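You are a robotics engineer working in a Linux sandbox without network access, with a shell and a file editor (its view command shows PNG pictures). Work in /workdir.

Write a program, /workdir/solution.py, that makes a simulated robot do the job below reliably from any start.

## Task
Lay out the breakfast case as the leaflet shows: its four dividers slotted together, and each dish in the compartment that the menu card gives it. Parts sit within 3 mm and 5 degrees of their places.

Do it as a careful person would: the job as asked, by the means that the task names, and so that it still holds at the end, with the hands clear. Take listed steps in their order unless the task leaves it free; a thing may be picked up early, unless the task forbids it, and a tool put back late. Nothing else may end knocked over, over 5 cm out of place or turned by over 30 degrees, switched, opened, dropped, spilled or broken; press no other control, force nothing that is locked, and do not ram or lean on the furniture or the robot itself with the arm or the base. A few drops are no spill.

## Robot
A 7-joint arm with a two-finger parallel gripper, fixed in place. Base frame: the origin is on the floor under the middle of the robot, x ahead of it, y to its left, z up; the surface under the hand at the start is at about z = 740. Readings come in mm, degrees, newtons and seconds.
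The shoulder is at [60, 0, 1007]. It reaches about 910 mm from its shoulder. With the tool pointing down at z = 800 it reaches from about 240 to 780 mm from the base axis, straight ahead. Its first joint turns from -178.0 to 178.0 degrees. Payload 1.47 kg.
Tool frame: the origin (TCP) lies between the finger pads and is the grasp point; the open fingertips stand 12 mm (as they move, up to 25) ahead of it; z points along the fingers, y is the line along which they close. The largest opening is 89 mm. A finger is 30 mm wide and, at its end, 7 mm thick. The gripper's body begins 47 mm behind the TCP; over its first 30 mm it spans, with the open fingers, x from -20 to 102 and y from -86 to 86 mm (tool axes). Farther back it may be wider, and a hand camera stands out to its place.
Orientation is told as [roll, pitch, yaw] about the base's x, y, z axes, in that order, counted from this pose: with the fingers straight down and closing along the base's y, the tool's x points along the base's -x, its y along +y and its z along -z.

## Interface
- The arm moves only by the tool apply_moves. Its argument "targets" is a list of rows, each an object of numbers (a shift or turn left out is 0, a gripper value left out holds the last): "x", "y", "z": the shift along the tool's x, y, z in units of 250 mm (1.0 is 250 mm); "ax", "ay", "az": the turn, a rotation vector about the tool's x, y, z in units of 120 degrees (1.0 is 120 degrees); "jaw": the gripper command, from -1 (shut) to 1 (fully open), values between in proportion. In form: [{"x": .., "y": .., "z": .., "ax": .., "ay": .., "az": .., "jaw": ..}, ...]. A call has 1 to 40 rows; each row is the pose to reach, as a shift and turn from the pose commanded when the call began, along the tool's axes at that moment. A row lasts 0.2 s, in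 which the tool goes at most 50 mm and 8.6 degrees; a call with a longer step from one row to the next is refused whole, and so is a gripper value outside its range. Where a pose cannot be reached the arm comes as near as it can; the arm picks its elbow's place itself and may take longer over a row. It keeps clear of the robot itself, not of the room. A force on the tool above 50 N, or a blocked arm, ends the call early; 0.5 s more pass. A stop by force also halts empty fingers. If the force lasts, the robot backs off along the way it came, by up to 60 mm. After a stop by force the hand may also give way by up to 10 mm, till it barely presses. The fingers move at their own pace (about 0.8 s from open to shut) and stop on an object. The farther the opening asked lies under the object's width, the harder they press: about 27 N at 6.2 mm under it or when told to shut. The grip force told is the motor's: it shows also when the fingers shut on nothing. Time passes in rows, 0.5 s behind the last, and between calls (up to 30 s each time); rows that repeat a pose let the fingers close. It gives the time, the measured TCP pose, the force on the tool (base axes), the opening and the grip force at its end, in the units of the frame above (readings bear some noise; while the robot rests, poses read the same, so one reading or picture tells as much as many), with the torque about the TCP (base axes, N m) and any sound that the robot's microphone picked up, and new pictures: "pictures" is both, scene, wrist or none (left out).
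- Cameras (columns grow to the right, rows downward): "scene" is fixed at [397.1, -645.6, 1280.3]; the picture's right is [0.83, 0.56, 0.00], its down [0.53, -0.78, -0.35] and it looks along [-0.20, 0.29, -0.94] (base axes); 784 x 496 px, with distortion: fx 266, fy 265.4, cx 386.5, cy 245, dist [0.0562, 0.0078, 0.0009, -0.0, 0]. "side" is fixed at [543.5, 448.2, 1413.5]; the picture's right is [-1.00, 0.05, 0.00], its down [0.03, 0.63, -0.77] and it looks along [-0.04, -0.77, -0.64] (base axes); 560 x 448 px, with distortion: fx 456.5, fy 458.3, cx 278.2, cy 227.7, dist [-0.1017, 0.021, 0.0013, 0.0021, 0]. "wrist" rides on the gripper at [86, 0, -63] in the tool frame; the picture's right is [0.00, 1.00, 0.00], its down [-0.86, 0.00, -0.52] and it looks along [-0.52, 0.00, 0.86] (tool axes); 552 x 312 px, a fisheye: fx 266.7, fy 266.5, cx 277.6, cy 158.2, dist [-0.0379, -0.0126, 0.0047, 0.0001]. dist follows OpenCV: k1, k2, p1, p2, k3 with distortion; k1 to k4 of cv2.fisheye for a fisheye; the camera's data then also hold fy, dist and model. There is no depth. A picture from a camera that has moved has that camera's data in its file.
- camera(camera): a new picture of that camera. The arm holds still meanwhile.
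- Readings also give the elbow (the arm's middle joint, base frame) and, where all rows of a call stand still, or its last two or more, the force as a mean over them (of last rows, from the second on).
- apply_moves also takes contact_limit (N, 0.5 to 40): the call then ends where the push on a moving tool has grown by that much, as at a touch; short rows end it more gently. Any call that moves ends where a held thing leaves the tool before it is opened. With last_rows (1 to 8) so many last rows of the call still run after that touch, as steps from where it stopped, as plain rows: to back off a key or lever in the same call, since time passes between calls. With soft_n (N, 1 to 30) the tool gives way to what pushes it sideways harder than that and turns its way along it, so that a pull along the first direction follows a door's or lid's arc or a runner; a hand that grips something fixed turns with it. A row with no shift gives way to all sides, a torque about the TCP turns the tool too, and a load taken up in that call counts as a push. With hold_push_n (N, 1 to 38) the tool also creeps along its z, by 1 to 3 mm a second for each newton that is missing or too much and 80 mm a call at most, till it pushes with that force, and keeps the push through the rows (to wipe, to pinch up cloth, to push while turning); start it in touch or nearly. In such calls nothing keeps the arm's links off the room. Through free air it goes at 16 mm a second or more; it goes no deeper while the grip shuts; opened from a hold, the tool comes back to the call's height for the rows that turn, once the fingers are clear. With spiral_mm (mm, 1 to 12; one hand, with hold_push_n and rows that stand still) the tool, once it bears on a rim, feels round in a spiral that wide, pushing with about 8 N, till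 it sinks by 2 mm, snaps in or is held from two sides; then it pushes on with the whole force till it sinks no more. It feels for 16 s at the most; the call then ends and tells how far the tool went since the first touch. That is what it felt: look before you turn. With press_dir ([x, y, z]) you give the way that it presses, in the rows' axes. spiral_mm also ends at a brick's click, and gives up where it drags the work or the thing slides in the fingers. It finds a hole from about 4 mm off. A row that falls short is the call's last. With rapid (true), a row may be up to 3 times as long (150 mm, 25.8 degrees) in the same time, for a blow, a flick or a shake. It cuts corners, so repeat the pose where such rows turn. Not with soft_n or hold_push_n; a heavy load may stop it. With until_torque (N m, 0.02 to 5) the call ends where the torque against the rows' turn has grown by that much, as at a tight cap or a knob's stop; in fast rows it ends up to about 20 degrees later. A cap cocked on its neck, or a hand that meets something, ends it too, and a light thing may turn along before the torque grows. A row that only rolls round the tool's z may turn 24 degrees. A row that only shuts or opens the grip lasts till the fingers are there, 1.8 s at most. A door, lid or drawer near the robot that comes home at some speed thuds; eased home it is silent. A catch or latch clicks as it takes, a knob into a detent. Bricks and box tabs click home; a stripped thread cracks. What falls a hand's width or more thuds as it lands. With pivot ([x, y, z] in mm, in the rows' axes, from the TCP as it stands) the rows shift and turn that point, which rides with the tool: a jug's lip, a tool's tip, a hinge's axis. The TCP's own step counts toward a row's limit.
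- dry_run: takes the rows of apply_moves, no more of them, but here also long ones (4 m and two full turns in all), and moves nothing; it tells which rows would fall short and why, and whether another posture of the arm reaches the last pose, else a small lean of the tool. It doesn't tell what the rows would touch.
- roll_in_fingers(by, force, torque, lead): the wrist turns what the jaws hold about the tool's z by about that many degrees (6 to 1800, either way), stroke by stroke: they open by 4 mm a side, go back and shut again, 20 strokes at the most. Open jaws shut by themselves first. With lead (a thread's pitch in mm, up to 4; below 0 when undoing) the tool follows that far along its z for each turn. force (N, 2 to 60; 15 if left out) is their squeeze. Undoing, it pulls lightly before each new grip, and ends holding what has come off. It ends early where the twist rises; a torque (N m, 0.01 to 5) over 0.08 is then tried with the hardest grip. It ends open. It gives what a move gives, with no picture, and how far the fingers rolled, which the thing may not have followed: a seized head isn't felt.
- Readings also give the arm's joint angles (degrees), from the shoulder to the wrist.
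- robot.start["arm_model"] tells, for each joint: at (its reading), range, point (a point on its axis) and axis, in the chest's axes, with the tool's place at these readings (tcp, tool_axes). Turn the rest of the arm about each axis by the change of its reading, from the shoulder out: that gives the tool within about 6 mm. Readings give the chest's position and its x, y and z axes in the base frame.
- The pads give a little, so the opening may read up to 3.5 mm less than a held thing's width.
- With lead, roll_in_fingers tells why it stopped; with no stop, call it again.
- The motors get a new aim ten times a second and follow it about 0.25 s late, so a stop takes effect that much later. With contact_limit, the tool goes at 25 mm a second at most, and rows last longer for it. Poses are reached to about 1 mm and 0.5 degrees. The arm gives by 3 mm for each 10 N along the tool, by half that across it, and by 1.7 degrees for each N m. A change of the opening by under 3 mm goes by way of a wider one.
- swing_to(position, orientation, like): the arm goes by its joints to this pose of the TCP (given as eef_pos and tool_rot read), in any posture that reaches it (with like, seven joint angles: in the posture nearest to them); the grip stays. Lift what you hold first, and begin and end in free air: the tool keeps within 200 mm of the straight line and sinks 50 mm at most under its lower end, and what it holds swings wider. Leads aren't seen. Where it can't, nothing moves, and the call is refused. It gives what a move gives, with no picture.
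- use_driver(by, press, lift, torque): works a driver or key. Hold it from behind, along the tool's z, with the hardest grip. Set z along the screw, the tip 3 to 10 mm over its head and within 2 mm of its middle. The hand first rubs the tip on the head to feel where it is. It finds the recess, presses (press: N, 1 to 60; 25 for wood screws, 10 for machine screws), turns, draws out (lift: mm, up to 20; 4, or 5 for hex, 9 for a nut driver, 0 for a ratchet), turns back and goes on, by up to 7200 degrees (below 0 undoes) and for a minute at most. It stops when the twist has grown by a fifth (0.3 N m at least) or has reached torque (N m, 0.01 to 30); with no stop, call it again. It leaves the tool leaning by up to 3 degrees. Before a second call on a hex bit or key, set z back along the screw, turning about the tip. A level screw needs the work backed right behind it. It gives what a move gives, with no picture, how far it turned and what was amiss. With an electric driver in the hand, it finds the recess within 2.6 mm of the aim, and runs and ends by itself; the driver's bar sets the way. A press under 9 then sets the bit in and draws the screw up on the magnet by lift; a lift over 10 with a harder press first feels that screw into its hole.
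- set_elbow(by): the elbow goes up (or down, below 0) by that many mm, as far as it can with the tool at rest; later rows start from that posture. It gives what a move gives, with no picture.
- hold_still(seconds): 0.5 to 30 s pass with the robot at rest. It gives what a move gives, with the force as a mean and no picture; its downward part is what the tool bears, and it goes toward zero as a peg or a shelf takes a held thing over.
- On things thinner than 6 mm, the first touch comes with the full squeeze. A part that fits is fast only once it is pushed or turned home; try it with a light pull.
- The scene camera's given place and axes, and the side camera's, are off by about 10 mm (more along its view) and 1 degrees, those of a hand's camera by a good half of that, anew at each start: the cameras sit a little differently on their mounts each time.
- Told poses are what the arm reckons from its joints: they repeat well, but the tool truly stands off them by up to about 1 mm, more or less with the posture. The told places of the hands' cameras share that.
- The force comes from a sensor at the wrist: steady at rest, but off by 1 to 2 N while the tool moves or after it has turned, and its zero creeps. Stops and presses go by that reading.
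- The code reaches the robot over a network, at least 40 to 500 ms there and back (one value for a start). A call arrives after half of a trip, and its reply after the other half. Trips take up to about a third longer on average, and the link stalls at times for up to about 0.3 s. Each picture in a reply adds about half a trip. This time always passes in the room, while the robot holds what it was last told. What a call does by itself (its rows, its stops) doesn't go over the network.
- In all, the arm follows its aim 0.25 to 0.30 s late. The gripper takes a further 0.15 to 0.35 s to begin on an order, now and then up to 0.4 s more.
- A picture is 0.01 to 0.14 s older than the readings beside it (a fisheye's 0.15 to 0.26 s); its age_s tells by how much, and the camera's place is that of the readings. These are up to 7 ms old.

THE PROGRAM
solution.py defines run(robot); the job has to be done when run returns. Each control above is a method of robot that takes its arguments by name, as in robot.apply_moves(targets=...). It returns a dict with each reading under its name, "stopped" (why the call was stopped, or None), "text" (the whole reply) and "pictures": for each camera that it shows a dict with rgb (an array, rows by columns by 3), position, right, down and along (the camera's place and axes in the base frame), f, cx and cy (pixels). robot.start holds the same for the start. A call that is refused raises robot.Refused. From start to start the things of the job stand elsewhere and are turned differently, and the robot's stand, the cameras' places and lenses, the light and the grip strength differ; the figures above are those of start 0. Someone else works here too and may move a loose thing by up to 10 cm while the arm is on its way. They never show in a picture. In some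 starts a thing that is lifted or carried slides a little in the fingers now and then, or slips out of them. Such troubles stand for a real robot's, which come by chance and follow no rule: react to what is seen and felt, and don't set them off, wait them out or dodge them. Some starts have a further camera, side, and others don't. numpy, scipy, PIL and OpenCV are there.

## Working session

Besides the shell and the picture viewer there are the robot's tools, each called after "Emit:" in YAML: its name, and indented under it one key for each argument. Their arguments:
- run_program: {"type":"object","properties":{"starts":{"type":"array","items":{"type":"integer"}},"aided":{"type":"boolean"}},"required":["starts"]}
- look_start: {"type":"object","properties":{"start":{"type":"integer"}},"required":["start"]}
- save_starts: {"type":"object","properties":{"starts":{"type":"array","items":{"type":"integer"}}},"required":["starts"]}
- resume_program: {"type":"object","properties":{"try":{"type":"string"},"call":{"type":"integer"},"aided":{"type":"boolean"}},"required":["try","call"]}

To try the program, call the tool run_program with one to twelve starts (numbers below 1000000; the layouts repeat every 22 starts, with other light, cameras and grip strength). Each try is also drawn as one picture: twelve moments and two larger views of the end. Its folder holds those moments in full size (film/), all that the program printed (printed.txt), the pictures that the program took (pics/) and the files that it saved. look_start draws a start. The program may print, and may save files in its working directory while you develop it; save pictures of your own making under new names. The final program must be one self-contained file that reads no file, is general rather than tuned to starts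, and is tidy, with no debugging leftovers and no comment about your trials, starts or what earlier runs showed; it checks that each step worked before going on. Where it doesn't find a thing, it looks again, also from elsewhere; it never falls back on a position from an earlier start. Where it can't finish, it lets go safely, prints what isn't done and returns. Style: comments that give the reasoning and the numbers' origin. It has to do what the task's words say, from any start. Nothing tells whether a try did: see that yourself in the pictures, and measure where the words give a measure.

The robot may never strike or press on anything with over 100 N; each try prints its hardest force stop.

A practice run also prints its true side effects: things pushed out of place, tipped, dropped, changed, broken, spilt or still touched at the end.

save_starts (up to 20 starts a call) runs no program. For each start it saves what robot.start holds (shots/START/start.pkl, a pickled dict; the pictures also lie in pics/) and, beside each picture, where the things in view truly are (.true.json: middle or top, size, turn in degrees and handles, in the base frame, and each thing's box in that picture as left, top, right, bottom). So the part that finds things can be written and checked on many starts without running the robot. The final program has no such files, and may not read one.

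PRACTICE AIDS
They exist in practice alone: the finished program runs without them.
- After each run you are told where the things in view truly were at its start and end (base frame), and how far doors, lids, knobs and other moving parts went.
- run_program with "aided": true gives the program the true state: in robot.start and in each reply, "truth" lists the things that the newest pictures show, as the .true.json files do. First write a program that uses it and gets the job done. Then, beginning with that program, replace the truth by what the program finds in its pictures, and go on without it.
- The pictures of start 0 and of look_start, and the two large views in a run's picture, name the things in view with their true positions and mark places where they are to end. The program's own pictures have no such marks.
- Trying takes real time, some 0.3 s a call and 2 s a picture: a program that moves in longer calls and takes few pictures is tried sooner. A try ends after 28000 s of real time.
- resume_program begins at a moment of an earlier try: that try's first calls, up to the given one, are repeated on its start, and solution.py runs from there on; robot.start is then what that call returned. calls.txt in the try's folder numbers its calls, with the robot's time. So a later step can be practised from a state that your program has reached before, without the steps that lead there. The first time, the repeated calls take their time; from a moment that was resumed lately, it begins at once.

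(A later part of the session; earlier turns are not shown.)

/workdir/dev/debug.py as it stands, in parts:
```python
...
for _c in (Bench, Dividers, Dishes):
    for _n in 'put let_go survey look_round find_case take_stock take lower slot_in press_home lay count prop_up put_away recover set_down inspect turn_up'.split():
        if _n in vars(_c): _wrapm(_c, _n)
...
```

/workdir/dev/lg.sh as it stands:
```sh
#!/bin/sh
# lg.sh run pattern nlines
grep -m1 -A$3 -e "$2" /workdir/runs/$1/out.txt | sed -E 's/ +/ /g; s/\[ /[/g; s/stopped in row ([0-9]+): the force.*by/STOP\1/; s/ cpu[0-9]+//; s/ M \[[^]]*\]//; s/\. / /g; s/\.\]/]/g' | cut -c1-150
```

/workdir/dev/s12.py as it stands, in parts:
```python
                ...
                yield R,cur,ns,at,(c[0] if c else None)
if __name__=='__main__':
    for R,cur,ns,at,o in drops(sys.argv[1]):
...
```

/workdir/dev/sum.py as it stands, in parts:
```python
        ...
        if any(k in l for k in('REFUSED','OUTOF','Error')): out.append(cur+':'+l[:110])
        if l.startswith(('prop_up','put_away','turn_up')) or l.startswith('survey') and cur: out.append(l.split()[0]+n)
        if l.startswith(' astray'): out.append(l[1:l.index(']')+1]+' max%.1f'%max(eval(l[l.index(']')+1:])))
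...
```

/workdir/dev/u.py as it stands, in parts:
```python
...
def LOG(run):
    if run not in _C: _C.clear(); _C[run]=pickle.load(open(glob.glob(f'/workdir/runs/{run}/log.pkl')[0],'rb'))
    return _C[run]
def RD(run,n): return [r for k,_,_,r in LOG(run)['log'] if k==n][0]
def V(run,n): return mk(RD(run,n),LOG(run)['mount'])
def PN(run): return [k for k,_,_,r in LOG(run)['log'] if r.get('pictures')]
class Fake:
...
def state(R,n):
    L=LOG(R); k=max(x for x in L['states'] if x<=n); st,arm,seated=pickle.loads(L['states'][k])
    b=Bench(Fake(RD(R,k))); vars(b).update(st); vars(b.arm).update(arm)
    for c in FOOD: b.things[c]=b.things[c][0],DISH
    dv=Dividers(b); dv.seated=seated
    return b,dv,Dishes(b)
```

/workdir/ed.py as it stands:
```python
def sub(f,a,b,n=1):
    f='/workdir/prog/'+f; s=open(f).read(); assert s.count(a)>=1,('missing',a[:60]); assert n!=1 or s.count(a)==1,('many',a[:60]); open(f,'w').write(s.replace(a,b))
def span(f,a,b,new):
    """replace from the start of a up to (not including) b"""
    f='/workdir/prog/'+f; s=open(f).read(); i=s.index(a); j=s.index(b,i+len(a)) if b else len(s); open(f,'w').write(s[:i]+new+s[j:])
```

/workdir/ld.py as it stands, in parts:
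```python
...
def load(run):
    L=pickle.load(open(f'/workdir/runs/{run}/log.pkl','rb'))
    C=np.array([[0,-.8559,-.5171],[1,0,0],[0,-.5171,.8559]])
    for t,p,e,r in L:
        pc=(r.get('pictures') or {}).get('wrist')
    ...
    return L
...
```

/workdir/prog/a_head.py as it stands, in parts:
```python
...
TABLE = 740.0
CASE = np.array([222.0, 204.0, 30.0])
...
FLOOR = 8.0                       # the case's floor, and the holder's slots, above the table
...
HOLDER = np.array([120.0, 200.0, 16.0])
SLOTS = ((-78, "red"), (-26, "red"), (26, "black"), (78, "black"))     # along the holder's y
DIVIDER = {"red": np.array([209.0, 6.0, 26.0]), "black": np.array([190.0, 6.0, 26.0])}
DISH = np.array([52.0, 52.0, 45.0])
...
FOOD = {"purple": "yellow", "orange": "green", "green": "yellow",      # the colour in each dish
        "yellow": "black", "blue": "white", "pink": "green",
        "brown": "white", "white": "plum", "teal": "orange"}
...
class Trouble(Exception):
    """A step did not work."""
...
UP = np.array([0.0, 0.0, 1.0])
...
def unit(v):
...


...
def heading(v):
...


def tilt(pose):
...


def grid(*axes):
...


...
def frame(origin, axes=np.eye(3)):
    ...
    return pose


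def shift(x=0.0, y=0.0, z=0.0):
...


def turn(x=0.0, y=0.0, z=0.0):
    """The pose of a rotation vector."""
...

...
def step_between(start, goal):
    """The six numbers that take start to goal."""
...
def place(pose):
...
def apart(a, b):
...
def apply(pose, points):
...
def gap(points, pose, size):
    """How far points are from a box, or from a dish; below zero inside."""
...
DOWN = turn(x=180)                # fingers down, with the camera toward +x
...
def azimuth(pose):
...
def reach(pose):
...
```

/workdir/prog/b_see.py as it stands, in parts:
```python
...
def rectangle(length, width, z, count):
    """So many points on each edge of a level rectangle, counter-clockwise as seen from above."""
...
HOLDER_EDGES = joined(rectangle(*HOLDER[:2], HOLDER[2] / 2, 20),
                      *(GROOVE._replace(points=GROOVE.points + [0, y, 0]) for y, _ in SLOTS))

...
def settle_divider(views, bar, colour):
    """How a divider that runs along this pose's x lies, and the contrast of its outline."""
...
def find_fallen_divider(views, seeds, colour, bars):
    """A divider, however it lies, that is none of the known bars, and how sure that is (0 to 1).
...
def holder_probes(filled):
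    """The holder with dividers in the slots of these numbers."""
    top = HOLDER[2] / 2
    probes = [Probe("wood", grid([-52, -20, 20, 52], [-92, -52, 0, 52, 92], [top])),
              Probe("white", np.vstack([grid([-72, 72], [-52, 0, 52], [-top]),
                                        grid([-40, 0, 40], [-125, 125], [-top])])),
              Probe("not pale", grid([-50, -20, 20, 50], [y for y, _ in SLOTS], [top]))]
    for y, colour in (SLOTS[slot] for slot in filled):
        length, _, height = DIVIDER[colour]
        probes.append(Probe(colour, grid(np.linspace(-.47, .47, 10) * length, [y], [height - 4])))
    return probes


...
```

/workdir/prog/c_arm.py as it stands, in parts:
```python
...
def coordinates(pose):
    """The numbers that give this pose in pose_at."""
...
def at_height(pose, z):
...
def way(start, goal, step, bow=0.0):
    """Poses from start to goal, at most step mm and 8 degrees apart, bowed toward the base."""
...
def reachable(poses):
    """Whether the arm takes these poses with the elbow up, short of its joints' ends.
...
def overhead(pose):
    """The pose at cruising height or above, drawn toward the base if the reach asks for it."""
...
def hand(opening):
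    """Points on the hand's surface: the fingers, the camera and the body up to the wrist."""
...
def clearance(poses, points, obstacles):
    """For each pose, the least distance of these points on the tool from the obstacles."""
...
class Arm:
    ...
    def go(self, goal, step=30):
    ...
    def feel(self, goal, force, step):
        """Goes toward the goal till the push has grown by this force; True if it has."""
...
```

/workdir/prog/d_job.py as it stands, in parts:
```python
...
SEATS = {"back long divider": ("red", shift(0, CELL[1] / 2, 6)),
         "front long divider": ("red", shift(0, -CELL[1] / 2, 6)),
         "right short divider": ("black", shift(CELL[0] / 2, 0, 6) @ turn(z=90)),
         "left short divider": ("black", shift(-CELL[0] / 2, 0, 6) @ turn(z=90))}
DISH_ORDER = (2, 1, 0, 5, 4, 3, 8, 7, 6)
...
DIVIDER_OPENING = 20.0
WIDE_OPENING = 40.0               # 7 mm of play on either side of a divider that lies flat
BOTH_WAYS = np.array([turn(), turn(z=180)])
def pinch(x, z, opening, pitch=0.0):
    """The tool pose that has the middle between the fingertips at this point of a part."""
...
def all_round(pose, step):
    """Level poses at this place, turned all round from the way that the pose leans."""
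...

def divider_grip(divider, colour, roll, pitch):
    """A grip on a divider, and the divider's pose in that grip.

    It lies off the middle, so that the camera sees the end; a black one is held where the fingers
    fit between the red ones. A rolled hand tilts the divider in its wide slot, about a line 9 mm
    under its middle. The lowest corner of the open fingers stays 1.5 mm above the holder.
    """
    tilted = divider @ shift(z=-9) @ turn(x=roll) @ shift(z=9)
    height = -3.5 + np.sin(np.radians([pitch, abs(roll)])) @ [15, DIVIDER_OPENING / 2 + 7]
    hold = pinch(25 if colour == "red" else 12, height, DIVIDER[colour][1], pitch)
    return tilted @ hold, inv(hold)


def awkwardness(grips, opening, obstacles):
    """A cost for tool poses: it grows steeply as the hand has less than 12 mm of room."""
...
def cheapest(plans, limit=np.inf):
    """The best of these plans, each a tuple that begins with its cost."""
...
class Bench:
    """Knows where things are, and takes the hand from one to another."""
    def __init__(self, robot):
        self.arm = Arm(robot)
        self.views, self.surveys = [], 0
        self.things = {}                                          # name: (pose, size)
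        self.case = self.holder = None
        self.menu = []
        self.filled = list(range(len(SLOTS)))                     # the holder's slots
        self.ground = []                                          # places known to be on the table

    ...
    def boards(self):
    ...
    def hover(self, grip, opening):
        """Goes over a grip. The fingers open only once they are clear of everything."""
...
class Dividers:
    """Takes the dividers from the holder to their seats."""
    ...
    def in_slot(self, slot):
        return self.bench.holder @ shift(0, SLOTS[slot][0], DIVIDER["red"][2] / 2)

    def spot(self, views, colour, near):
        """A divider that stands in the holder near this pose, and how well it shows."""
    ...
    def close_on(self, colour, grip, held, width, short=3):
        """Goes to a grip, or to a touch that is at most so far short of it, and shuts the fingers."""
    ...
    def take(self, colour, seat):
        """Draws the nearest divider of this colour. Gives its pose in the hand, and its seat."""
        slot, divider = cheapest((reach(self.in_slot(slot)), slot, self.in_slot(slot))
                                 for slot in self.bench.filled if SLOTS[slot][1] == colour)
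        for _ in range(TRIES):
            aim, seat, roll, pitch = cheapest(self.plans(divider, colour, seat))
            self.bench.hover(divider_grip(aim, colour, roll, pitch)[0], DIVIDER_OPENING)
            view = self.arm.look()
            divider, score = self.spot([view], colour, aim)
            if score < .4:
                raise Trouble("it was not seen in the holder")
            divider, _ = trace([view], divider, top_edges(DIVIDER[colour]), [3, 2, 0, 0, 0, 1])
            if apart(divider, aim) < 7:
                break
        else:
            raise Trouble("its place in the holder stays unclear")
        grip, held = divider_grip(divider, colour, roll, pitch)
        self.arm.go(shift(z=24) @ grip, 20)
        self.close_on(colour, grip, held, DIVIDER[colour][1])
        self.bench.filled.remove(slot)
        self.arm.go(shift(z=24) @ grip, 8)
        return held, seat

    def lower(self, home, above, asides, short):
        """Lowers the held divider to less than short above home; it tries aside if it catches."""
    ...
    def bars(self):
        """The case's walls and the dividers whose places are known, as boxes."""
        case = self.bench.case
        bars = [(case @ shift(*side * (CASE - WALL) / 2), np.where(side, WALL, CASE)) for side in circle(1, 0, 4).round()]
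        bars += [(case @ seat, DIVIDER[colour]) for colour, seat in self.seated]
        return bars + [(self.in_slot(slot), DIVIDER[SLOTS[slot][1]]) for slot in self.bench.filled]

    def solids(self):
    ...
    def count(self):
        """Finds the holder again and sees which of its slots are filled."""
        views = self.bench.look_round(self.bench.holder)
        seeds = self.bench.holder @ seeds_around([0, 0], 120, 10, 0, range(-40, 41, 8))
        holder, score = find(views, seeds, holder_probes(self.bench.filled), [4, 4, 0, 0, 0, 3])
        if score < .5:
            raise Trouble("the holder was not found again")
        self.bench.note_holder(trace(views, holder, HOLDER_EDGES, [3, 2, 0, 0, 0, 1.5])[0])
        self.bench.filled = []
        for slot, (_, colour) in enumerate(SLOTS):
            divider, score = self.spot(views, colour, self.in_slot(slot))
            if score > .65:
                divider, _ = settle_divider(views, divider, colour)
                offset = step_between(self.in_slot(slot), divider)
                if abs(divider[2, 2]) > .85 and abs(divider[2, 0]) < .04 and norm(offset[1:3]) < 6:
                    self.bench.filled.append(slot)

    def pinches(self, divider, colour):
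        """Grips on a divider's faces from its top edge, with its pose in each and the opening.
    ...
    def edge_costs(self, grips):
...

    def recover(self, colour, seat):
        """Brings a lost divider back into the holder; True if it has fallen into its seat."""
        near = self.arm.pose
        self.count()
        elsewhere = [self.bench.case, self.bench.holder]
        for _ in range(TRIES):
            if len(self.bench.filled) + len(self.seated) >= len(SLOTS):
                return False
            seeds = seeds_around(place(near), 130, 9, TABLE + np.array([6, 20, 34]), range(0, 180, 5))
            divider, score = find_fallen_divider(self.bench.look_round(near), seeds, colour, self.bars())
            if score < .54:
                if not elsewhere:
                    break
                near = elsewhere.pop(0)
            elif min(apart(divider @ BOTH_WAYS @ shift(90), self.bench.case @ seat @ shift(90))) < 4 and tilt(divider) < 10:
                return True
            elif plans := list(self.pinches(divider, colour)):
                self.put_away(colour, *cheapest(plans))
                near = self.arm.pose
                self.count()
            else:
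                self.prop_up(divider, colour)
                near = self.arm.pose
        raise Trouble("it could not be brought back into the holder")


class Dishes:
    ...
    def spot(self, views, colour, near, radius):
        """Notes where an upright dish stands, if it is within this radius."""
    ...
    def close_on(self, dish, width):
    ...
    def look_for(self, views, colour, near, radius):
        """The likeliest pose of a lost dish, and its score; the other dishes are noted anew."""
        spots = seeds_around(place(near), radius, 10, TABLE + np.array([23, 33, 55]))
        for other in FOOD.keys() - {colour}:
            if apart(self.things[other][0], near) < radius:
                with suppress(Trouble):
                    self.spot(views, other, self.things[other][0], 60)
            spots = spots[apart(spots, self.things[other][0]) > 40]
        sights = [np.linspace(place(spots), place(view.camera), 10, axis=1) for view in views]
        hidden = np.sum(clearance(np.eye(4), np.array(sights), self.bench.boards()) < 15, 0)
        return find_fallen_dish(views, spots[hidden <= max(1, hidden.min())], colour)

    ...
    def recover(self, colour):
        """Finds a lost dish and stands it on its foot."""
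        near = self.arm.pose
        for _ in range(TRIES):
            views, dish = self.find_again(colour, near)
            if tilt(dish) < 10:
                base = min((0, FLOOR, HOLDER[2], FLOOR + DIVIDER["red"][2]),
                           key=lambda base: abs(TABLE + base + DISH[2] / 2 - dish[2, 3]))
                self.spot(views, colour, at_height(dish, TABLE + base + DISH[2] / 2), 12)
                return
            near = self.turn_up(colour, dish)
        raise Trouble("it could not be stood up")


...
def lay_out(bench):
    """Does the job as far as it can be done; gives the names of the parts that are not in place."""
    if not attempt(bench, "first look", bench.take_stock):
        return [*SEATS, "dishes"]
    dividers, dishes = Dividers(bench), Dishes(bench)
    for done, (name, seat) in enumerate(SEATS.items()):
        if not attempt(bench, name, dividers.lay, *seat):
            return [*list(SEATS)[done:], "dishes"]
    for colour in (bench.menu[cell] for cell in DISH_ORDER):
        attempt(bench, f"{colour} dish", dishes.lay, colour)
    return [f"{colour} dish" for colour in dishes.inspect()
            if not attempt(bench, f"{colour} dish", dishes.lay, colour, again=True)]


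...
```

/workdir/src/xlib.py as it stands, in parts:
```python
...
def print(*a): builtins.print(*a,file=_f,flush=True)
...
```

View /workdir/v/a.png

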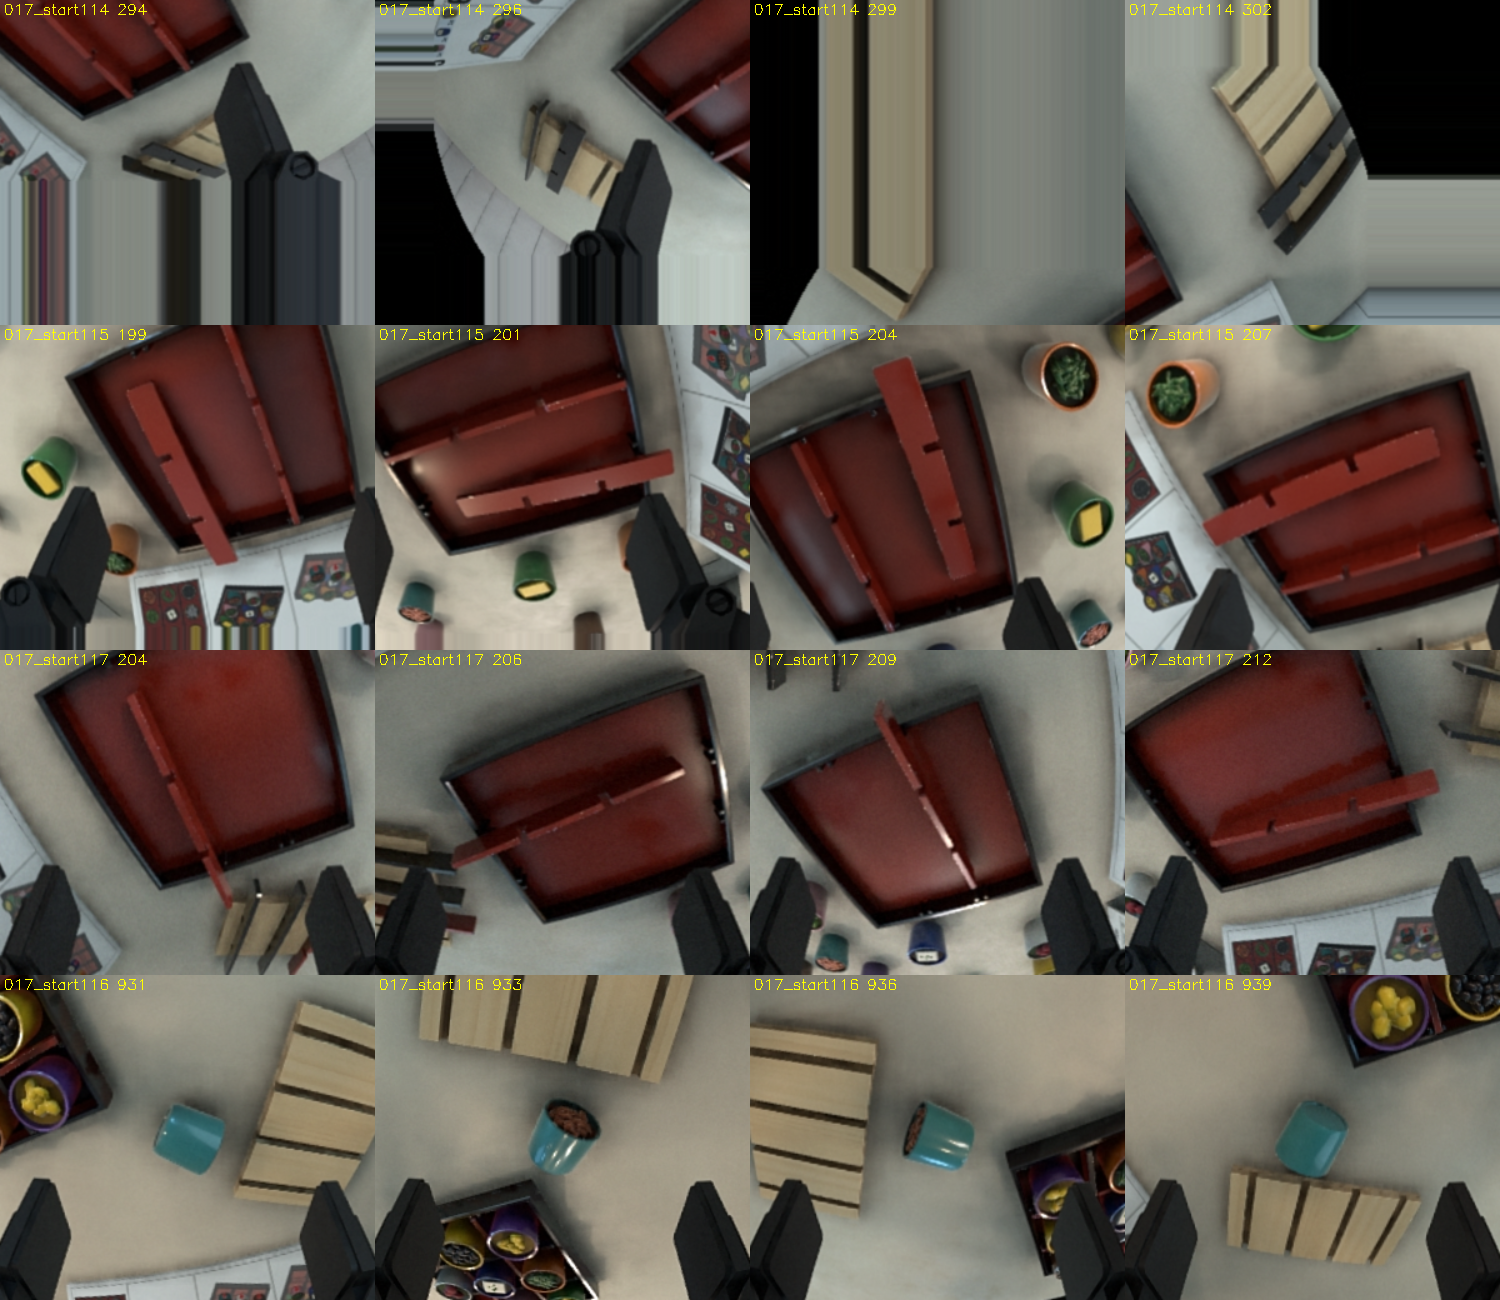

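```bash
cd /workdir/dev && cat > p3.py <<'E'
from u import *
R='017_start115'; b,dv,ds=state(R,82); b.filled=[2,3]
c=[c for c in LOG(R)['calls'] if c[1]==82][0]; vs=[V(R,n) for n in [k for k in PN(R) if k<=82][-4:]]
divider,q=find_fallen_divider(vs,c[3].astype(float),*c[4:]); colour='red'; print(divider.round(2))
_, thick, height = DIVIDER[colour]
face = turn(x=-90 * np.sign(divider[2, 1]))
across = unit(np.cross(UP, divider[:3, 0]))
flat = frame(place(divider), np.column_stack([divider[:3, 0], across, np.cross(divider[:3, 0], across)]))
holds = np.concatenate([BOTH_WAYS @ pinch(x, -thick / 2 - 4, height) for x in (0, -15, 15, -55, 55, -80, 80)])
print(dv.edge_costs(flat@holds).round())
for side in grid([-1, 1], [-1, 1]):
    corner = (b.case @ shift(*side * (CASE[:2] / 2 - 26), (CASE[2] + thick) / 2) @ turn(z=heading(side) - heading(face[2])))
    print(side,place(corner).round(),dv.edge_costs(corner@holds).round(),[round(p[0]) for p in dv.pinches(corner@inv(face),colour)])
    g=corner@inv(face)@shift(z=-13)@np.array([turn(x=35),turn(x=-35)])@shift(z=13); g=g[g[:,2,2].argmax()]@np.concatenate([BOTH_WAYS@pinch(x,-11,6) for x in(-72,72)])
    print('   ',coordinates(g)[3:].T.round().tolist(),reachable(g),clearance(g,hand(45),dv.solids()).round(1),[bool(reachable(overhead(x@shift(z=-35)))) for x in g])
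E
python3 p3.py; ./lg.sh 017_start116 'recover orange' 40 | grep -v '^ find #.*\(brown\|white\|teal\|yellow\|pink\|purple\|blue\|green\) d\|^look_round' | grep -v 'trace.* \(brown\|white\|teal\|yellow\|pink\|purple\|blue\|green\) d' | head -12; ./lg.sh 017_start112 'recover teal' 120 | grep -v '^ find #\|^look_round' | grep -v 'trace.* \(brown\|white\|orange\|yellow\|pink\|purple\|blue\|green\) d' | head -50
```

```text
[[  0.99  -0.13  -0.01 647.96]
 [ -0.03  -0.17  -0.98 182.51]
 [  0.12   0.98  -0.18 765.79]
 [  0.     0.     0.     1.  ]]
[ 0. inf  0. inf  0. inf  3. inf  0. inf  5. inf  0. inf]
[-1. -1.] [532. 163. 773.] [ 2.  5.  2.  5.  2.  5.  2.  8.  4.  5.  2. inf inf  4.] []
    [[74.0, 55.0, -0.0], [-122.0, -55.0, 0.0], [58.0, 55.0, -0.0], [-106.0, -55.0, 0.0]] [False False False False] [ 8.3 -7.8 -7.8  8.3] [True, False, True, True]
[-1.  1.] [537. 314. 773.] [inf  0. inf 17. inf  0. inf 17. inf  0. inf  0. inf  0.] [34, 45, 48]
    [[172.0, 55.0, -0.0], [-10.0, -55.0, -0.0], [170.0, 55.0, -0.0], [-8.0, -55.0, -0.0]] [False  True  True  True] [6.8 8.3 8.3 6.8] [True, True, True, True]
[ 1. -1.] [702. 157. 773.] [ 0. inf  0. inf  0. inf  0. inf inf  9.  0. inf inf  9.] []
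    [[-33.0, 55.0, 0.0], [153.0, -55.0, -0.0], [-27.0, 55.0, 0.0], [147.0, -55.0, -0.0]] [False False False False] [-20.3 -69.4 -82.4 -20.3] [True, True, True, True]
[1. 1.] [707. 309. 773.] [inf inf inf  2.  5. inf inf  2.  4. inf inf  2.  4. inf] []
    [[-113.0, 55.0, -0.0], [78.0, -55.0, 0.0], [-102.0, 55.0, -0.0], [67.0, -55.0, 0.0]] [False False False False] [-79.6  -0.8   4.  -85.9] [False, False, False, False]
recover orange #277 [17, 467, 865, -43, 0, 0]
 find_fallen_dish #285 [505 133 771] t0 q0.66 orange di err [-3.6 -1.4 -8.1] tilt 34
 find #285 [500 131 770] t0 q0.70 orange di err [-9.4 -3.1 -8.5] tilt 34
 trace #285 [505 132 770] [5.2 1.1 0 0 0 0 ] q0.65 orange di err [-4.2 -2 -8.5] tilt 34
take orange #285 [10, 420, 930, 128, 0, 0]
 find #288 [492 123 770] t0 q0.70 orange di err [-16.7 -11 -8.5] tilt 34
 trace #288 [488 117 770] [-4.5 -6.1 0 0 0 0 ] q0.51 long red err [13.8 -15.1 9.5] 82.0 tilt 0
 find #292 [496 131 770] t0 q0.71 orange di err [-12.6 -3.3 -8.5] tilt 34
 trace #292 [505 132 770] [8.7 1 0 0 0 0 ] q0.58 orange di err [-3.8 -2.3 -8.5] tilt 34
 find #296 [492 123 770] t0 q0.69 orange di err [-16.6 -10.9 -8.5] tilt 34
 trace #296 [488 117 770] [-4.7 -6.4 0 0 0 0 ] q0.51 long red err [13.7 -15.2 9.5] 82.0 tilt 0
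 find #300 [497 131 770] t0 q0.70 orange di err [-12.3 -2.7 -8.5] tilt 34
recover teal #393 [0, 455, 865, -1, 0, 0]
 find_fallen_dish #401 [554 9 816] t0 q0.72 teal dish err [0 -0.3 0.7] tilt 0
 trace #401 [562 17 796] [1.9 5.2 0 0 0 0 ] q0.51 teal dish err [7.6 8.2 -18.5] tilt 0
take teal #401 [-7, 408, 930, 128, 0, 0]
 trace #408 [545 12 796] [-1.7 -0.2 0 0 0 0 ] q0.64 teal dish err [-9.2 2.9 -18.5] tilt 0
 trace #412 [542 8 796] [-0.8 -3.9 0 0 0 0 ] q0.64 teal dish err [-11.5 -1.3 -18.5] tilt 0
 #414 t878 [542.5, 8.2, 826.6] F [0.3, 0.0, -0.3] w 58.9 
 trace #415 [536 8 796] [-6.9 0.1 0 0 0 0 ] q0.58 teal dish err [-18.4 -1.2 -18.5] tilt 0
 trace #419 [543 9 796] [-1.4 -4 0 0 0 0 ] q0.64 teal dish err [-11.2 -0.5 -18.5] tilt 0
 #421 t886 [543.2, 8.7, 827.2] F [-0.3, 0.0, 0.1] w 58.9 
 trace #422 [535 8 796] [-7.5 -0.2 0 0 0 0 ] q0.55 teal dish err [-18.7 -0.7 -18.5] tilt 0
 trace #426 [541 3 796] [-0.7 0.9 0 0 0 0 ] q0.65 teal dish err [-13.4 -5.7 -18.5] tilt 0
 #428 t894 [540.3, 3.4, 827.3] F [0.0, 0.1, 0.0] w 58.9 
 trace #429 [535 5 796] [-5.2 1.8 0 0 0 0 ] q0.58 teal dish err [-18.6 -2.9 -18.5] tilt 0
 trace #433 [542 5 796] [1.3 2.6 0 0 0 0 ] q0.65 teal dish err [-11.7 -3.4 -18.5] tilt 0
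 #435 t902 [542.6, 4.6, 827.1] F [0.2, -0.3, 0.0] w 58.9 
 trace #436 [534 5 796] [-8.3 0.8 0 0 0 0 ] q0.55 teal dish err [-20 -2.5 -18.5] tilt 0
 trace #440 [538 0 796] [3.5 -1.3 0 0 0 0 ] q0.65 teal dish err [-16.2 -7.7 -18.5] tilt 0
 #442 t909 [537.7, 0.5, 826.9] F [0.0, -0.1, 0.1] w 58.9 
 trace #443 [536 1 796] [-2 0.4 0 0 0 0 ] q0.62 teal dish err [-18.2 -3.3 -18.5] tilt 0
set_down teal #444 [0, 478, 827, 0, 0, 0]
 fit #447 [508 78 755] [-0.1 0.1 0 0 0 0.7] q0.34 black lac err [0.4 0.3 0 ] 0.7 tilt 0
 trace #447 [462 -8 838] [-0.1 0 3.5 0 -0.8 -0 ] q0.58 teal dish err [-16.6 -1.1 -15.1] tilt 0
 #450 t921 [462.5, -8.8, 808.3] F [-0.2, 0.6, 0.1] w 50.8 stopped in row 10: the force on the tool changed b 
 TROUBLE in set_down it did not reach the case's floor
let_go #450 [-1, 403, 808, -1, 0, 0]
put #450 [-1, 403, 808, -1, 0, 0]
 #453 t927 [538.2, 0.4, 827.3] F [0.1, 0.1, 0.4] w 50.8 stopped in row 14: the force on the tool changed b 
lay teal #455 [0, 478, 865, 0, 0, 0]
recover teal #455 [0, 478, 865, 0, 0, 0]
 find_fallen_dish #465 [554 0 815] t0 q0.68 teal dish err [0.1 -0.5 -0.1] tilt 0
 trace #465 [556 -0 796] [-1.3 -2 0 0 0 0 ] q0.51 teal dish err [1.8 -1 -18.5] tilt 0
take teal #465 [7, 431, 930, -128, 0, 0]
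 trace #468 [540 1 796] [-1.6 -2.8 0 0 0 0 ] q0.67 teal dish err [-13.9 -0 -18.5] tilt 0
 trace #472 [544 -0 796] [2.4 5.6 0 0 0 0 ] q0.64 teal dish err [-9.9 -1.1 -18.5] tilt 0
 #474 t970 [543.8, -0.3, 827.1] F [0.1, 0.1, -0.1] w 58.9 
 trace #475 [535 0 796] [-8.8 0.2 0 0 0 0 ] q0.55 teal dish err [-18.7 -0.8 -18.5] tilt 0
 trace #479 [542 -3 796] [0.9 2.2 0 0 0 0 ] q0.64 teal dish err [-12.3 -3.9 -18.5] tilt 0
 #481 t978 [541.8, -2.9, 826.9] F [-0.2, 0.1, -0.2] w 58.9 
 trace #482 [536 -1 796] [-5.5 1.7 0 0 0 0 ] q0.58 teal dish err [-17.8 -2.2 -18.5] tilt 0
 trace #486 [540 -4 796] [-2.4 -0.3 0 0 0 0 ] q0.65 teal dish err [-14.3 -5.4 -18.5] tilt 0
 #488 t986 [539.7, -4.5, 827.1] F [0.0, 0.2, 0.4] w 58.9 
 trace #489 [536 -3 796] [-3.9 1.9 0 0 0 0 ] q0.60 teal dish err [-18.3 -2.6 -18.5] tilt 0
 trace #493 [543 -1 796] [-0.1 3.1 0 0 0 0 ] q0.65 teal dish err [-10.6 -0.8 -18.5] tilt 0
 #495 t994 [543.6, -1.1, 827.2] F [-0.1, 0.0, 0.1] w 58.9 
 trace #496 [535 -0 796] [-8.3 0.5 0 0 0 0 ] q0.56 teal dish err [-18.9 -0.2 -18.5] tilt 0
 trace #500 [543 -1 796] [-1.2 -3.7 0 0 0 0 ] q0.63 teal dish err [-11.1 -0.6 -18.5] tilt 0
 #502 t1001 [542.6, -0.5, 827.4] F [0.3, 0.0, 0.0] w 58.9 
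 trace #503 [534 0 796] [-8.9 0.9 0 0 0 0 ] q0.55 teal dish err [-19.9 0.4 -18.5] tilt 0
 trace #507 [539 -6 796] [-1.5 -0.3 0 0 0 0 ] q0.65 teal dish err [-14.7 -6.1 -18.5] tilt 0
```

```bash
cd /workdir && python3 - <<'E'
from ed import *
sub('b_see.py','''    """The holder with dividers in the slots of these numbers."""''','''    """The holder, with a divider of the given colour in each of the given slots."""''')
sub('b_see.py','''grid([-50, -20, 20, 50], [y for y, _ in SLOTS], [top]))]
    for y, colour in (SLOTS[slot] for slot in filled):''','''grid([-50, -20, 20, 50], SLOTS, [top]))]
    for slot, colour in filled.items():''')
sub('b_see.py','* length, [y], [height - 4])','* length, [slot], [height - 4])')
sub('b_see.py','[0, y, 0]) for y, _ in SLOTS))','[0, slot, 0]) for slot in SLOTS))')
sub('a_head.py','''SLOTS = ((-78, "red"), (-26, "red"), (26, "black"), (78, "black"))     # along the holder's y''','''SLOTS = {-78: "red", -26: "red", 26: "black", 78: "black"}             # along the holder's y''')
sub('d_job.py','''        self.filled = list(range(len(SLOTS)))                     # the holder's slots''','''        self.filled = dict(SLOTS)                                 # what is in the holder''')
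sub('d_job.py','shift(0, SLOTS[slot][0], DIVIDER','shift(0, slot, DIVIDER')
sub('d_job.py','for slot in self.bench.filled if SLOTS[slot][1] == colour)','for slot, kind in self.bench.filled.items() if kind == colour)')
sub('d_job.py','self.bench.filled.remove(slot)','del self.bench.filled[slot]')
sub('d_job.py','[(self.in_slot(slot), DIVIDER[SLOTS[slot][1]]) for slot in self.bench.filled]','[(self.in_slot(slot), DIVIDER[colour]) for slot, colour in self.bench.filled.items()]')
span('d_job.py','''        self.bench.filled = []
''','''    def recover(self, colour, seat):''','''        self.bench.filled = {}
        for slot, colour in itertools.product(SLOTS, DIVIDER):
            divider, score = self.spot(views, colour, self.in_slot(slot))
            if score > .65:
                divider, _ = settle_divider(views, divider, colour)
                offset = step_between(self.in_slot(slot), divider)
                if abs(divider[2, 2]) > .85 and abs(divider[2, 0]) < .04 and norm(offset[1:3]) < 6:
                    self.bench.filled[slot] = colour

    def pinches(self, divider, colour):
        """Grips on a divider's faces from its top edge, with its pose in each and the opening.

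        A flat one swings up about its bottom edge as they shut. That takes an end with room under
        it, and fingers that reach right across it, or it is pushed away.
        """
        _, thick, height = DIVIDER[colour]
        for swing in (0, -18, 18, -35, 35):
            points = [*grid([-72, 72], [-11]), *grid([-55, -10, 10, 55] if abs(swing) < 30 else [], [-2.5])]
            holds = np.concatenate([BOTH_WAYS @ pinch(x, z, thick) for x, z in points])
            grips = divider @ shift(z=-height / 2) @ turn(x=swing) @ shift(z=height / 2) @ holds
            opening = 24 + .6 * abs(swing)
            for cost, grip, hold in zip(awkwardness(grips, opening, self.solids()), grips, holds):
                if cost < 90 and reachable(overhead(grip @ shift(z=-35))) and self.best_slot(hold)[0] < np.inf:
                    yield cost + (abs(hold[0, 3]) + abs(swing) + tilt(grip @ DOWN)) / 8, grip, hold, opening

    def best_slot(self, hold):
        """The tool pose that stands a divider in an empty slot of the holder, after its cost.

        Held by an end, it goes in 10 mm off the middle, so that the fingers pass beside the holder.
        """
        options = grid(SLOTS.keys() - self.bench.filled.keys(), [0, -7, 7, -14, 14], [0, 180])
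        homes = np.array([rolled(self.in_slot(slot), roll) @ turn(z=yaw) @ shift(hold[0, 3] / 7) @ hold
                          for slot, roll, yaw in options])
        costs = awkwardness(shift(z=35) @ homes, DIVIDER_OPENING, self.bench.boards()) + 4 * abs(options[:, 1])
        return costs.min(), homes[costs.argmin()]

    def put_away(self, colour, grip, hold, opening):
        """Pinches a stray divider and stands it in the holder, which squares it up."""
        before, (_, home) = grip @ shift(z=-35), self.best_slot(hold)
        self.bench.hover(before, opening)
        self.arm.go(shift(z=30) @ before, 20)
        if self.arm.feel(before, 5, 5):
            raise Trouble("the fingers met something")
        self.close_on(colour, grip, inv(hold), DIVIDER[colour][1])
        # It may hang askew: a touch on the holder beside the slot tells how low it has to go.
        beside = shift(*12 * np.cross(UP, home[:3, 0])) @ home
        self.bench.hover(beside, self.arm.opening)
        self.arm.go(shift(z=35) @ beside, 15)
        self.arm.feel(shift(z=-5) @ beside, 3, 3)
        self.lower(at_height(home, self.arm.pose[2, 3] - FLOOR), 14, [(0, 2), (0, -2), (0, 4), (0, -4)], 3)

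    def edge_costs(self, flat):
        costs = awkwardness(shift(z=15) @ flat @ EDGE_HOLDS, WIDE_OPENING, self.solids())
        costs[~reachable(shift(z=42) @ flat @ EDGE_HOLDS) | (costs > 140)] = np.inf
        return costs + abs(EDGE_HOLDS[:, 0, 3]) / 4

    def prop_up(self, flat, face, colour):
        """Grips a flat divider by its edges and lays it across a corner of the case's rim.

        Its top edge then faces the corner, from where the hand can come in low. If the wrist
        cannot turn that far at once, it goes by way of a corner that allows a grip either way round.
        """
        _, thick, height = DIVIDER[colour]
        plans = []
        for side in grid([-1, 1], [-1, 1]):
            corner = (self.bench.case @ shift(*side * (CASE[:2] / 2 - 26), (CASE[2] + thick) / 2)
                      @ turn(z=heading(side) - heading(face[2])))
            costs = self.edge_costs(corner)
            costs += min((plan[0] for plan in self.pinches(corner @ inv(face), colour)),
                         default=300 + costs.reshape(-1, 2).min(0).sum())
            plans += [(cost, hold, corner) for cost, hold in zip(costs + self.edge_costs(flat), EDGE_HOLDS)]
        hold, corner = cheapest(plans)
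        self.bench.hover(flat @ hold, WIDE_OPENING)
        self.arm.go(shift(z=42) @ flat @ hold, 20)
        self.close_on(colour, flat @ hold, inv(face @ hold), height, 9)
        self.bench.put(corner @ hold, WIDE_OPENING)

    def slide_free(self, flat, colour):
        """Draws a flat divider to where it can be gripped, with the shut fingers on top of it."""
        length, thick, height = DIVIDER[colour]
        outline = rectangle(length - 6, height - 6, thick, 20).points
        slide, = cheapest((self.edge_costs(flat @ shift(*slide)).min() + norm(slide), flat[:3, :3] @ slide)
                          for slide in grid(range(-75, 76, 25), range(-66, 67, 22), [0])
                          if clearance(flat @ frame(np.linspace(0, slide, 8)[1:]), outline, self.solids()).min() > 0)
        # A pitched hand bears on the corner of its fingertips, 15 mm from their middle.
        touches = np.concatenate([all_round(flat, 30) @ pinch(0, thick / 2, 0, pitch) @ shift(min(pitch, 15))
                                  for pitch in (0, 20, 40)])
        costs = sum(awkwardness(shift(*end + 35 * UP) @ touches, 0, self.solids()) for end in (0, slide))
        touch, = cheapest(zip(costs + tilt(touches @ DOWN), touches))
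        self.bench.hover(touch, 0)
        self.arm.go(shift(z=35) @ touch, 20)
        self.arm.feel(shift(z=-6) @ touch, 3, 3)
        self.arm.go(shift(*slide - UP) @ self.arm.pose, 4)        # 1 mm deeper keeps up a push of 3 N

    def lift_flat(self, divider, colour):
        face = turn(x=-90 * np.sign(divider[2, 1]))               # from the divider to its upper face
        along, across = divider[:3, 0], unit(np.cross(UP, divider[:3, 0]))
        flat = frame(place(divider), np.column_stack([along, across, np.cross(along, across)]))
        if self.edge_costs(flat).min() < np.inf:
            self.prop_up(flat, face, colour)
        else:
            self.slide_free(flat, colour)

''')
sub('d_job.py','''                self.prop_up(divider, colour)''','''                self.lift_flat(divider, colour)''')
sub('d_job.py','''    fit between the red ones. A rolled hand tilts the divider in its wide slot, about a line 9 mm
    under its middle. The lowest corner of the open fingers stays 1.5 mm above the holder.
    """
    tilted = divider @ shift(z=-9) @ turn(x=roll) @ shift(z=9)
''','''    fit between the red ones. The lowest corner of the open fingers stays 1.5 mm above the holder.
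    """
''')
sub('d_job.py','''    return tilted @ hold, inv(hold)
''','''    return rolled(divider, roll) @ hold, inv(hold)


# Grips across a divider that lies flat: the tips go down to what it lies on, or 4 mm under it.
EDGE_HOLDS = np.concatenate([BOTH_WAYS @ pinch(x, -7, DIVIDER["red"][2]) for x in (0, -15, 15, -55, 55, -80, 80)])
''')
sub('d_job.py','''def divider_grip(divider''','''def rolled(divider, roll):
    """A divider tilted in the holder's wide slot, about a line 9 mm under its middle."""
    return divider @ shift(z=-9) @ turn(x=roll) @ shift(z=9)


def divider_grip(divider''')
sub('d_job.py','''    for colour in (bench.menu[cell] for cell in DISH_ORDER):''','''    bench.things["holder"] = bench.holder, HOLDER
    for colour in (bench.menu[cell] for cell in DISH_ORDER):''')
sub('d_job.py','''                base = min((0, FLOOR, HOLDER[2], FLOOR + DIVIDER["red"][2]),''','''                base = min((0, FLOOR, HOLDER[2], FLOOR + DIVIDER["red"][2], DISH[2], FLOOR + DISH[2]),''')
sub('d_job.py','np.array([23, 33, 55]))','np.array([23, 33, 55, 72]))')
E
cd dev; sed -i 's/    for c in FOOD: b.things\[c\]/    if isinstance(b.filled,list): b.filled={k:v for i,(k,v) in enumerate(SLOTS.items()) if i in b.filled}\n&/' u.py
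sed -i 's/prop_up put_away/prop_up slide_free put_away/' debug.py; sed -i "s/('prop_up',/('prop_up','slide_free',/" sum.py
cat > lays.py <<'E'
from u import *
import re
S={}
for d in sorted(glob.glob('/workdir/runs/01[3-9]*'))[::-1]:
    R=d.split('/')[-1]; l=int(re.findall(r'start(\d+)',R)[0])%22
    if l in S or not os.path.exists(d+'/log.pkl'): continue
    k=min(LOG(R)['states']); st,arm,_=pickle.loads(LOG(R)['states'][k]); r=dict(RD(R,k)); r.pop('pictures',0); S[l]=(st,arm,r)
pickle.dump(S,open('lays.pkl','wb')); print(sorted(S))
E
python3 lays.py
cat > p4.py <<'E'
from u import *
from multiprocessing import Pool
S=pickle.load(open('lays.pkl','rb'))
def setup(l):
    st,arm,r=pickle.loads(pickle.dumps(S[l])); b=Bench(Fake(r)); vars(b).update(st); vars(b.arm).update(arm); b.filled=dict(SLOTS)
    for c in FOOD: b.things[c]=b.things[c][0],DISH
    return b,Dividers(b)
def rest(dv,xy,yaw,roll,colour):
    L,t,h=DIVIDER[colour]; w,hh=(h,t) if roll else (t,h); xs=np.linspace(-L/2,L/2,71); P=shift(*xy)@turn(z=yaw); H=np.full(71,TABLE)
    for pose,size in dv.solids()[1:]:
        for y in np.linspace(-w/2,w/2,6):
            pts=apply(P,grid(xs,[y],[min(pose[2,3],765)])); ins=gap(pts,pose,size)<0
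            if ins.any() and size[2]>40: return None
            H=np.where(ins,np.maximum(H,pose[2,3]+size[2]/2),H)
    sl=np.linspace(-.4,.4,161); z=(H-sl[:,None]*xs).max(1); k=z.argmin()
    return shift(z=z[k])@P@turn(y=-np.degrees(np.arctan(sl[k])))@shift(z=hh/2)@turn(x=roll)
def f(l):
    rnd=np.random.default_rng(l); out=[]
    for i in range(24):
        b,dv=setup(l); k=i%4; seats=list(SEATS.values()); dv.seated=seats[:k]; colour,seat=seats[k]
        order=sorted(SLOTS,key=lambda s:(SLOTS[s]!='red',reach(dv.in_slot(s)))); b.filled={s:SLOTS[s] for s in order[k+1:]}
        aim,seat,roll,pitch=cheapest(dv.plans(dv.in_slot(order[k]),colour,seat)); g,held=divider_grip(aim,colour,roll,pitch)
        W=np.array([g,*way(g,overhead(g),10),*way(overhead(g),overhead(b.case@seat@shift(30,0,55)@inv(held)),10),*[b.case@seat@shift(30,0,55)@inv(held)]*5])@held
        d=None
        while d is None:
            w=W[rnd.integers(len(W))]; roll=rnd.choice([0,90,90,-90,-90]); d=rest(dv,place(w@shift(rnd.normal()*4,rnd.normal()*4-np.sign(roll)*16))[:2],heading(w[:3,0])+rnd.normal()*4,roll,colour)
        T={'d':d}; d0=d; log=''
        def follow(poses,**o):
            if not reachable(np.array(poses)).all(): T['u']=T.get('u',0)+(~reachable(np.array(poses))).sum()
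            T['last']=place(poses[-1])-place(b.arm.pose); b.arm.pose=poses[-1]; return False
        b.arm.follow=follow; b.arm.raise_elbow=lambda:0; b.arm.pose=overhead(frame([*place(d)[:2],930])@turn(z=azimuth(d)-rnd.choice([-130,130]))@DOWN)
        def grip(w,load): T['held']=inv(b.arm.pose)@T['d']
        b.arm.grip=grip; _put=b.put
        def put(goal,op): _put(goal,op); T['d']=goal@T['held']
        b.put=put; dv.lower=lambda *a:0
        try:
            for _ in range(5):
                if plans:=list(dv.pinches(T['d'],colour)): dv.put_away(colour,*cheapest(plans)); log+='A'; break
                before=T['d']; log+='?'; dv.lift_flat(before,colour); log=log[:-1]
                if T['d'] is before: T['d']=shift(*T['last']+UP)@before; log+='s'
                else: log+='p'
            else: log+='?loop'
        except Trouble as e:
            import traceback; log+=traceback.extract_tb(e.__traceback__)[-2].name[:5]
        if '?' in log:
            where=min(('case','holder'),key=lambda n:apart(getattr(b,n),d0)); rel=inv(getattr(b,where))@d0
            log+='(%d k%d %s %s y%.0f r%d R%.0f)'%(i,k,where[0],place(rel).round().astype(int).tolist(),heading(rel[:3,0]),roll,reach(d0))
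        out.append(log+('!%d'%T['u'] if 'u' in T else ''))
    return '%d: '%l+' '.join(out)
if __name__=='__main__':
    with Pool(2) as P: R=P.map(f,sorted(S)); print('\n'.join(R)); print(sum(r.count('?') for r in R),24*len(R))
E
time python3 p4.py
```

```text
[0, 1, 2, 3, 4, 5, 6, 7, 12, 13, 14, 15, 16, 17, 18, 19, 20, 21]
0: pA pA pA pA pA pA pA pA pA pA pA ppA pA pA ppA A pA A pA A A pA pA pA
1: pA pA A A pA A pA pA pA pA pA pA A pA pA pA pA pA pA pA A pA pA pA
2: pA pA pA pA pA pA pA pA pA pA pA spA pA pA A pA pA A pA pA pA pA A!16 pA
3: A pA A A!8 ppppp?loop(4 k0 c [-133, -15, 19] y179 r-90 R596) A pA ppA ppppp?loop(8 k0 h [69, 17, 29] y-178 r-90 R602) A pA ppA ppppp?loop(12 k0 h [3, -63, 11] y170 r90 R612) pA pA pA spppp?loop(16 k0 h [34, -49, 11] y179 r-90 R593) pA ppA pA ppppp?loop(20 k0 c [-132, 14, 20] y171 r90 R623) pA pA pA
4: pA pA spA pA A A pA pA spA pA pA ?slide(11 k3 h [-2, 95, 11] y179 r90 R817) pA A pA ppA pA pA pA A!7 pA pA pA A
5: pA spA pA!17 A pA A pA!17 A pA A pA!17 pA!17 ppA A pA!17 pA!17 pA pA pA!17 pA!17 pA ppA A pA!17
6: pA pA pA A pA A pA pA pA spA A A pA A pA A pA A A pA pA A A!19 A
7: pA sppA sppA ppA pA A pA pA pA pA pA pA pA pA A pA pA pA pA ppA A pA A ppA
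12: pA pA pA pA pA pA pA A A pA pA pA pA pA pA pA pA pA pA A A pA pA pA
13: ppppp?loop(0 k0 c [-17, 13, 8] y-180 r-90 R593) ppppp?loop(1 k1 h [-7, -42, 11] y178 r-90 R553) ppppp?loop(2 k2 h [-2, 11, 11] y179 r-90 R592) ppppp?loop(3 k3 h [70, 115, 15] y145 r90 R643) ppppp?loop(4 k0 h [23, -29, 29] y-178 r90 R544) ppppp?loop(5 k1 c [-68, -30, 12] y175 r90 R561) A ppppp?loop(7 k3 c [-118, 28, 20] y137 r90 R632) ppppp?loop(8 k0 h [1, -89, 11] y-177 r-90 R513) ppppp?loop(9 k1 h [79, 6, 21] y179 r-90 R543) ppppp?loop(10 k2 c [-29, 20, 22] y105 r-90 R602) ppppp?loop(11 k3 h [-6, 62, 11] y-177 r-90 R635) ppppp?loop(12 k0 h [-4, -65, 11] y-176 r90 R534) ppppp?loop(13 k1 c [-28, -16, 9] y178 r90 R566) ppppp?loop(14 k2 c [36, 27, 22] y99 r90 R600) ppppp?loop(15 k3 h [26, 72, 18] y168 r-90 R626) A A ppppp?loop(18 k2 h [91, 97, 25] y145 r90 R618) ppppp?loop(19 k3 h [71, 118, 15] y152 r90 R644) ppppp?loop(20 k0 c [-71, 17, 12] y180 r90 R608) ppppp?loop(21 k1 h [-1, -16, 11] y175 r90 R570) ppppp?loop(22 k2 c [-37, 16, 22] y113 r-90 R599) ppppp?loop(23 k3 c [-16, 29, 22] y86 r90 R608)
14: pA A pA pA pA pA!3 pA pA pA pA pA pA A pA pA pA A pA pA pA A A pA pA
15: ppppp?loop(0 k0 c [-33, 23, 9] y176 r-90 R576) pA pA pA spppp?loop(4 k0 h [5, -52, 11] y179 r90 R508) pA ppA pA A pA pA ppA ppppp?loop(12 k0 h [88, -19, 29] y179 r-90 R509) A ppA pA ppppp?loop(16 k0 c [-23, 50, 8] y175 r90 R601) pA pA pA ppppp?loop(20 k0 c [-28, 8, 9] y-172 r-90 R561) pA A A
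16: spA pA ppA pA pA pA pA pA pA pA pA pA pA pA ppA A!8 pA spA pA A pA A pA ppA
17: ppppp?loop(0 k0 c [-72, -2, 12] y-180 r-90 R629) ppppp?loop(1 k1 h [2, -7, 11] y177 r90 R719) A ppppp?loop(3 k3 c [-50, 32, 22] y95 r-90 R647) A A ppppp?loop(6 k2 c [25, 46, 21] y95 r90 R625) ppppp?loop(7 k3 c [-51, 37, 22] y88 r-90 R652) ppppp?loop(8 k0 h [1, -62, 11] y175 r90 R668) ppppp?loop(9 k1 c [-89, -48, 15] y-170 r-90 R601) ppppp?loop(10 k2 c [57, 27, 22] y86 r90 R596) ppppp?loop(11 k3 h [128, 8, 14] y114 r-90 R700) ppppp?loop(12 k0 h [76, -42, 29] y176 r90 R663) ppppp?loop(13 k1 h [0, -13, 11] y174 r90 R714) ppppp?loop(14 k2 h [-1, 8, 11] y-180 r-90 R735) ppppp?loop(15 k3 h [114, 14, 20] y120 r-90 R708) ppppp?loop(16 k0 c [-24, 37, 9] y173 r90 R639) ppppp?loop(17 k1 h [0, -10, 11] y177 r90 R717) ppppp?loop(18 k2 c [-88, 44, 22] y145 r90 R676) spppp?loop(19 k3 h [2, 89, 11] y-180 r90 R810) ppppp?loop(20 k0 h [114, -63, 26] y165 r-90 R633) ppppp?loop(21 k1 h [123, -36, 21] y165 r90 R658) ppppp?loop(22 k2 c [22, 39, 22] y92 r-90 R621) ppppp?loop(23 k3 h [119, 45, 20] y134 r90 R738)
18: ppppp?loop(0 k0 c [-25, 46, 9] y176 r90 R710) ppppp?loop(1 k1 c [-28, -51, 9] y-174 r-90 R615) A ppppp?loop(3 k3 c [-56, 32, 22] y88 r-90 R702) ppppp?loop(4 k0 c [-83, -13, 14] y177 r-90 R665) ppppp?loop(5 k1 c [-60, -57, 11] y178 r-90 R617) ppppp?loop(6 k2 c [21, 23, 22] y96 r90 R679) ppppp?loop(7 k3 c [-23, 34, 22] y90 r90 R697) ppppp?loop(8 k0 c [-80, -10, 14] y173 r-90 R667) ppppp?loop(9 k1 h [-3, -41, 11] y177 r-90 R620) ppppp?loop(10 k2 h [8, 16, 11] y178 r-90 R647) ppppp?loop(11 k3 h [0, 58, 11] y174 r-90 R682) ppppp?loop(12 k0 c [-41, 47, 10] y177 r90 R714) ppppp?loop(13 k1 c [-31, -45, 9] y178 r-90 R622) ppppp?loop(14 k2 c [20, 28, 22] y85 r-90 R684) ppppp?loop(15 k3 c [-101, 14, 22] y122 r90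 R696) A ppppp?loop(17 k1 c [-128, -49, 20] y172 r90 R646) ppppp?loop(18 k2 c [41, 30, 22] y90 r90 R684) ppppp?loop(19 k3 h [7, 88, 11] y180 r90 R698) ppppp?loop(20 k0 h [18, -29, 29] y-180 r-90 R611) ppppp?loop(21 k1 c [-105, -80, 21] y177 r-90 R608) ppppp?loop(22 k2 c [-134, -30, 12] y126 r-90 R666) ppppp?loop(23 k3 h [0, 61, 11] y180 r-90 R684)
19: pA A pA pA pA A pA pA pA pA A pA pA A pA pA pA pA pA pA pA pA pA A
20: pA pA ppA spA pA pA ppA pA pA pA A pA pA pA pA ppA pA pA pA A!8 pA A spA A
21: pA pA pA pA A pA pA pA pA pA pA A A pA pA pA pA pA pA pA pA pA pA A
75 432
real	1m33.683s
user	3m3.255s
sys	0m0.108s
```

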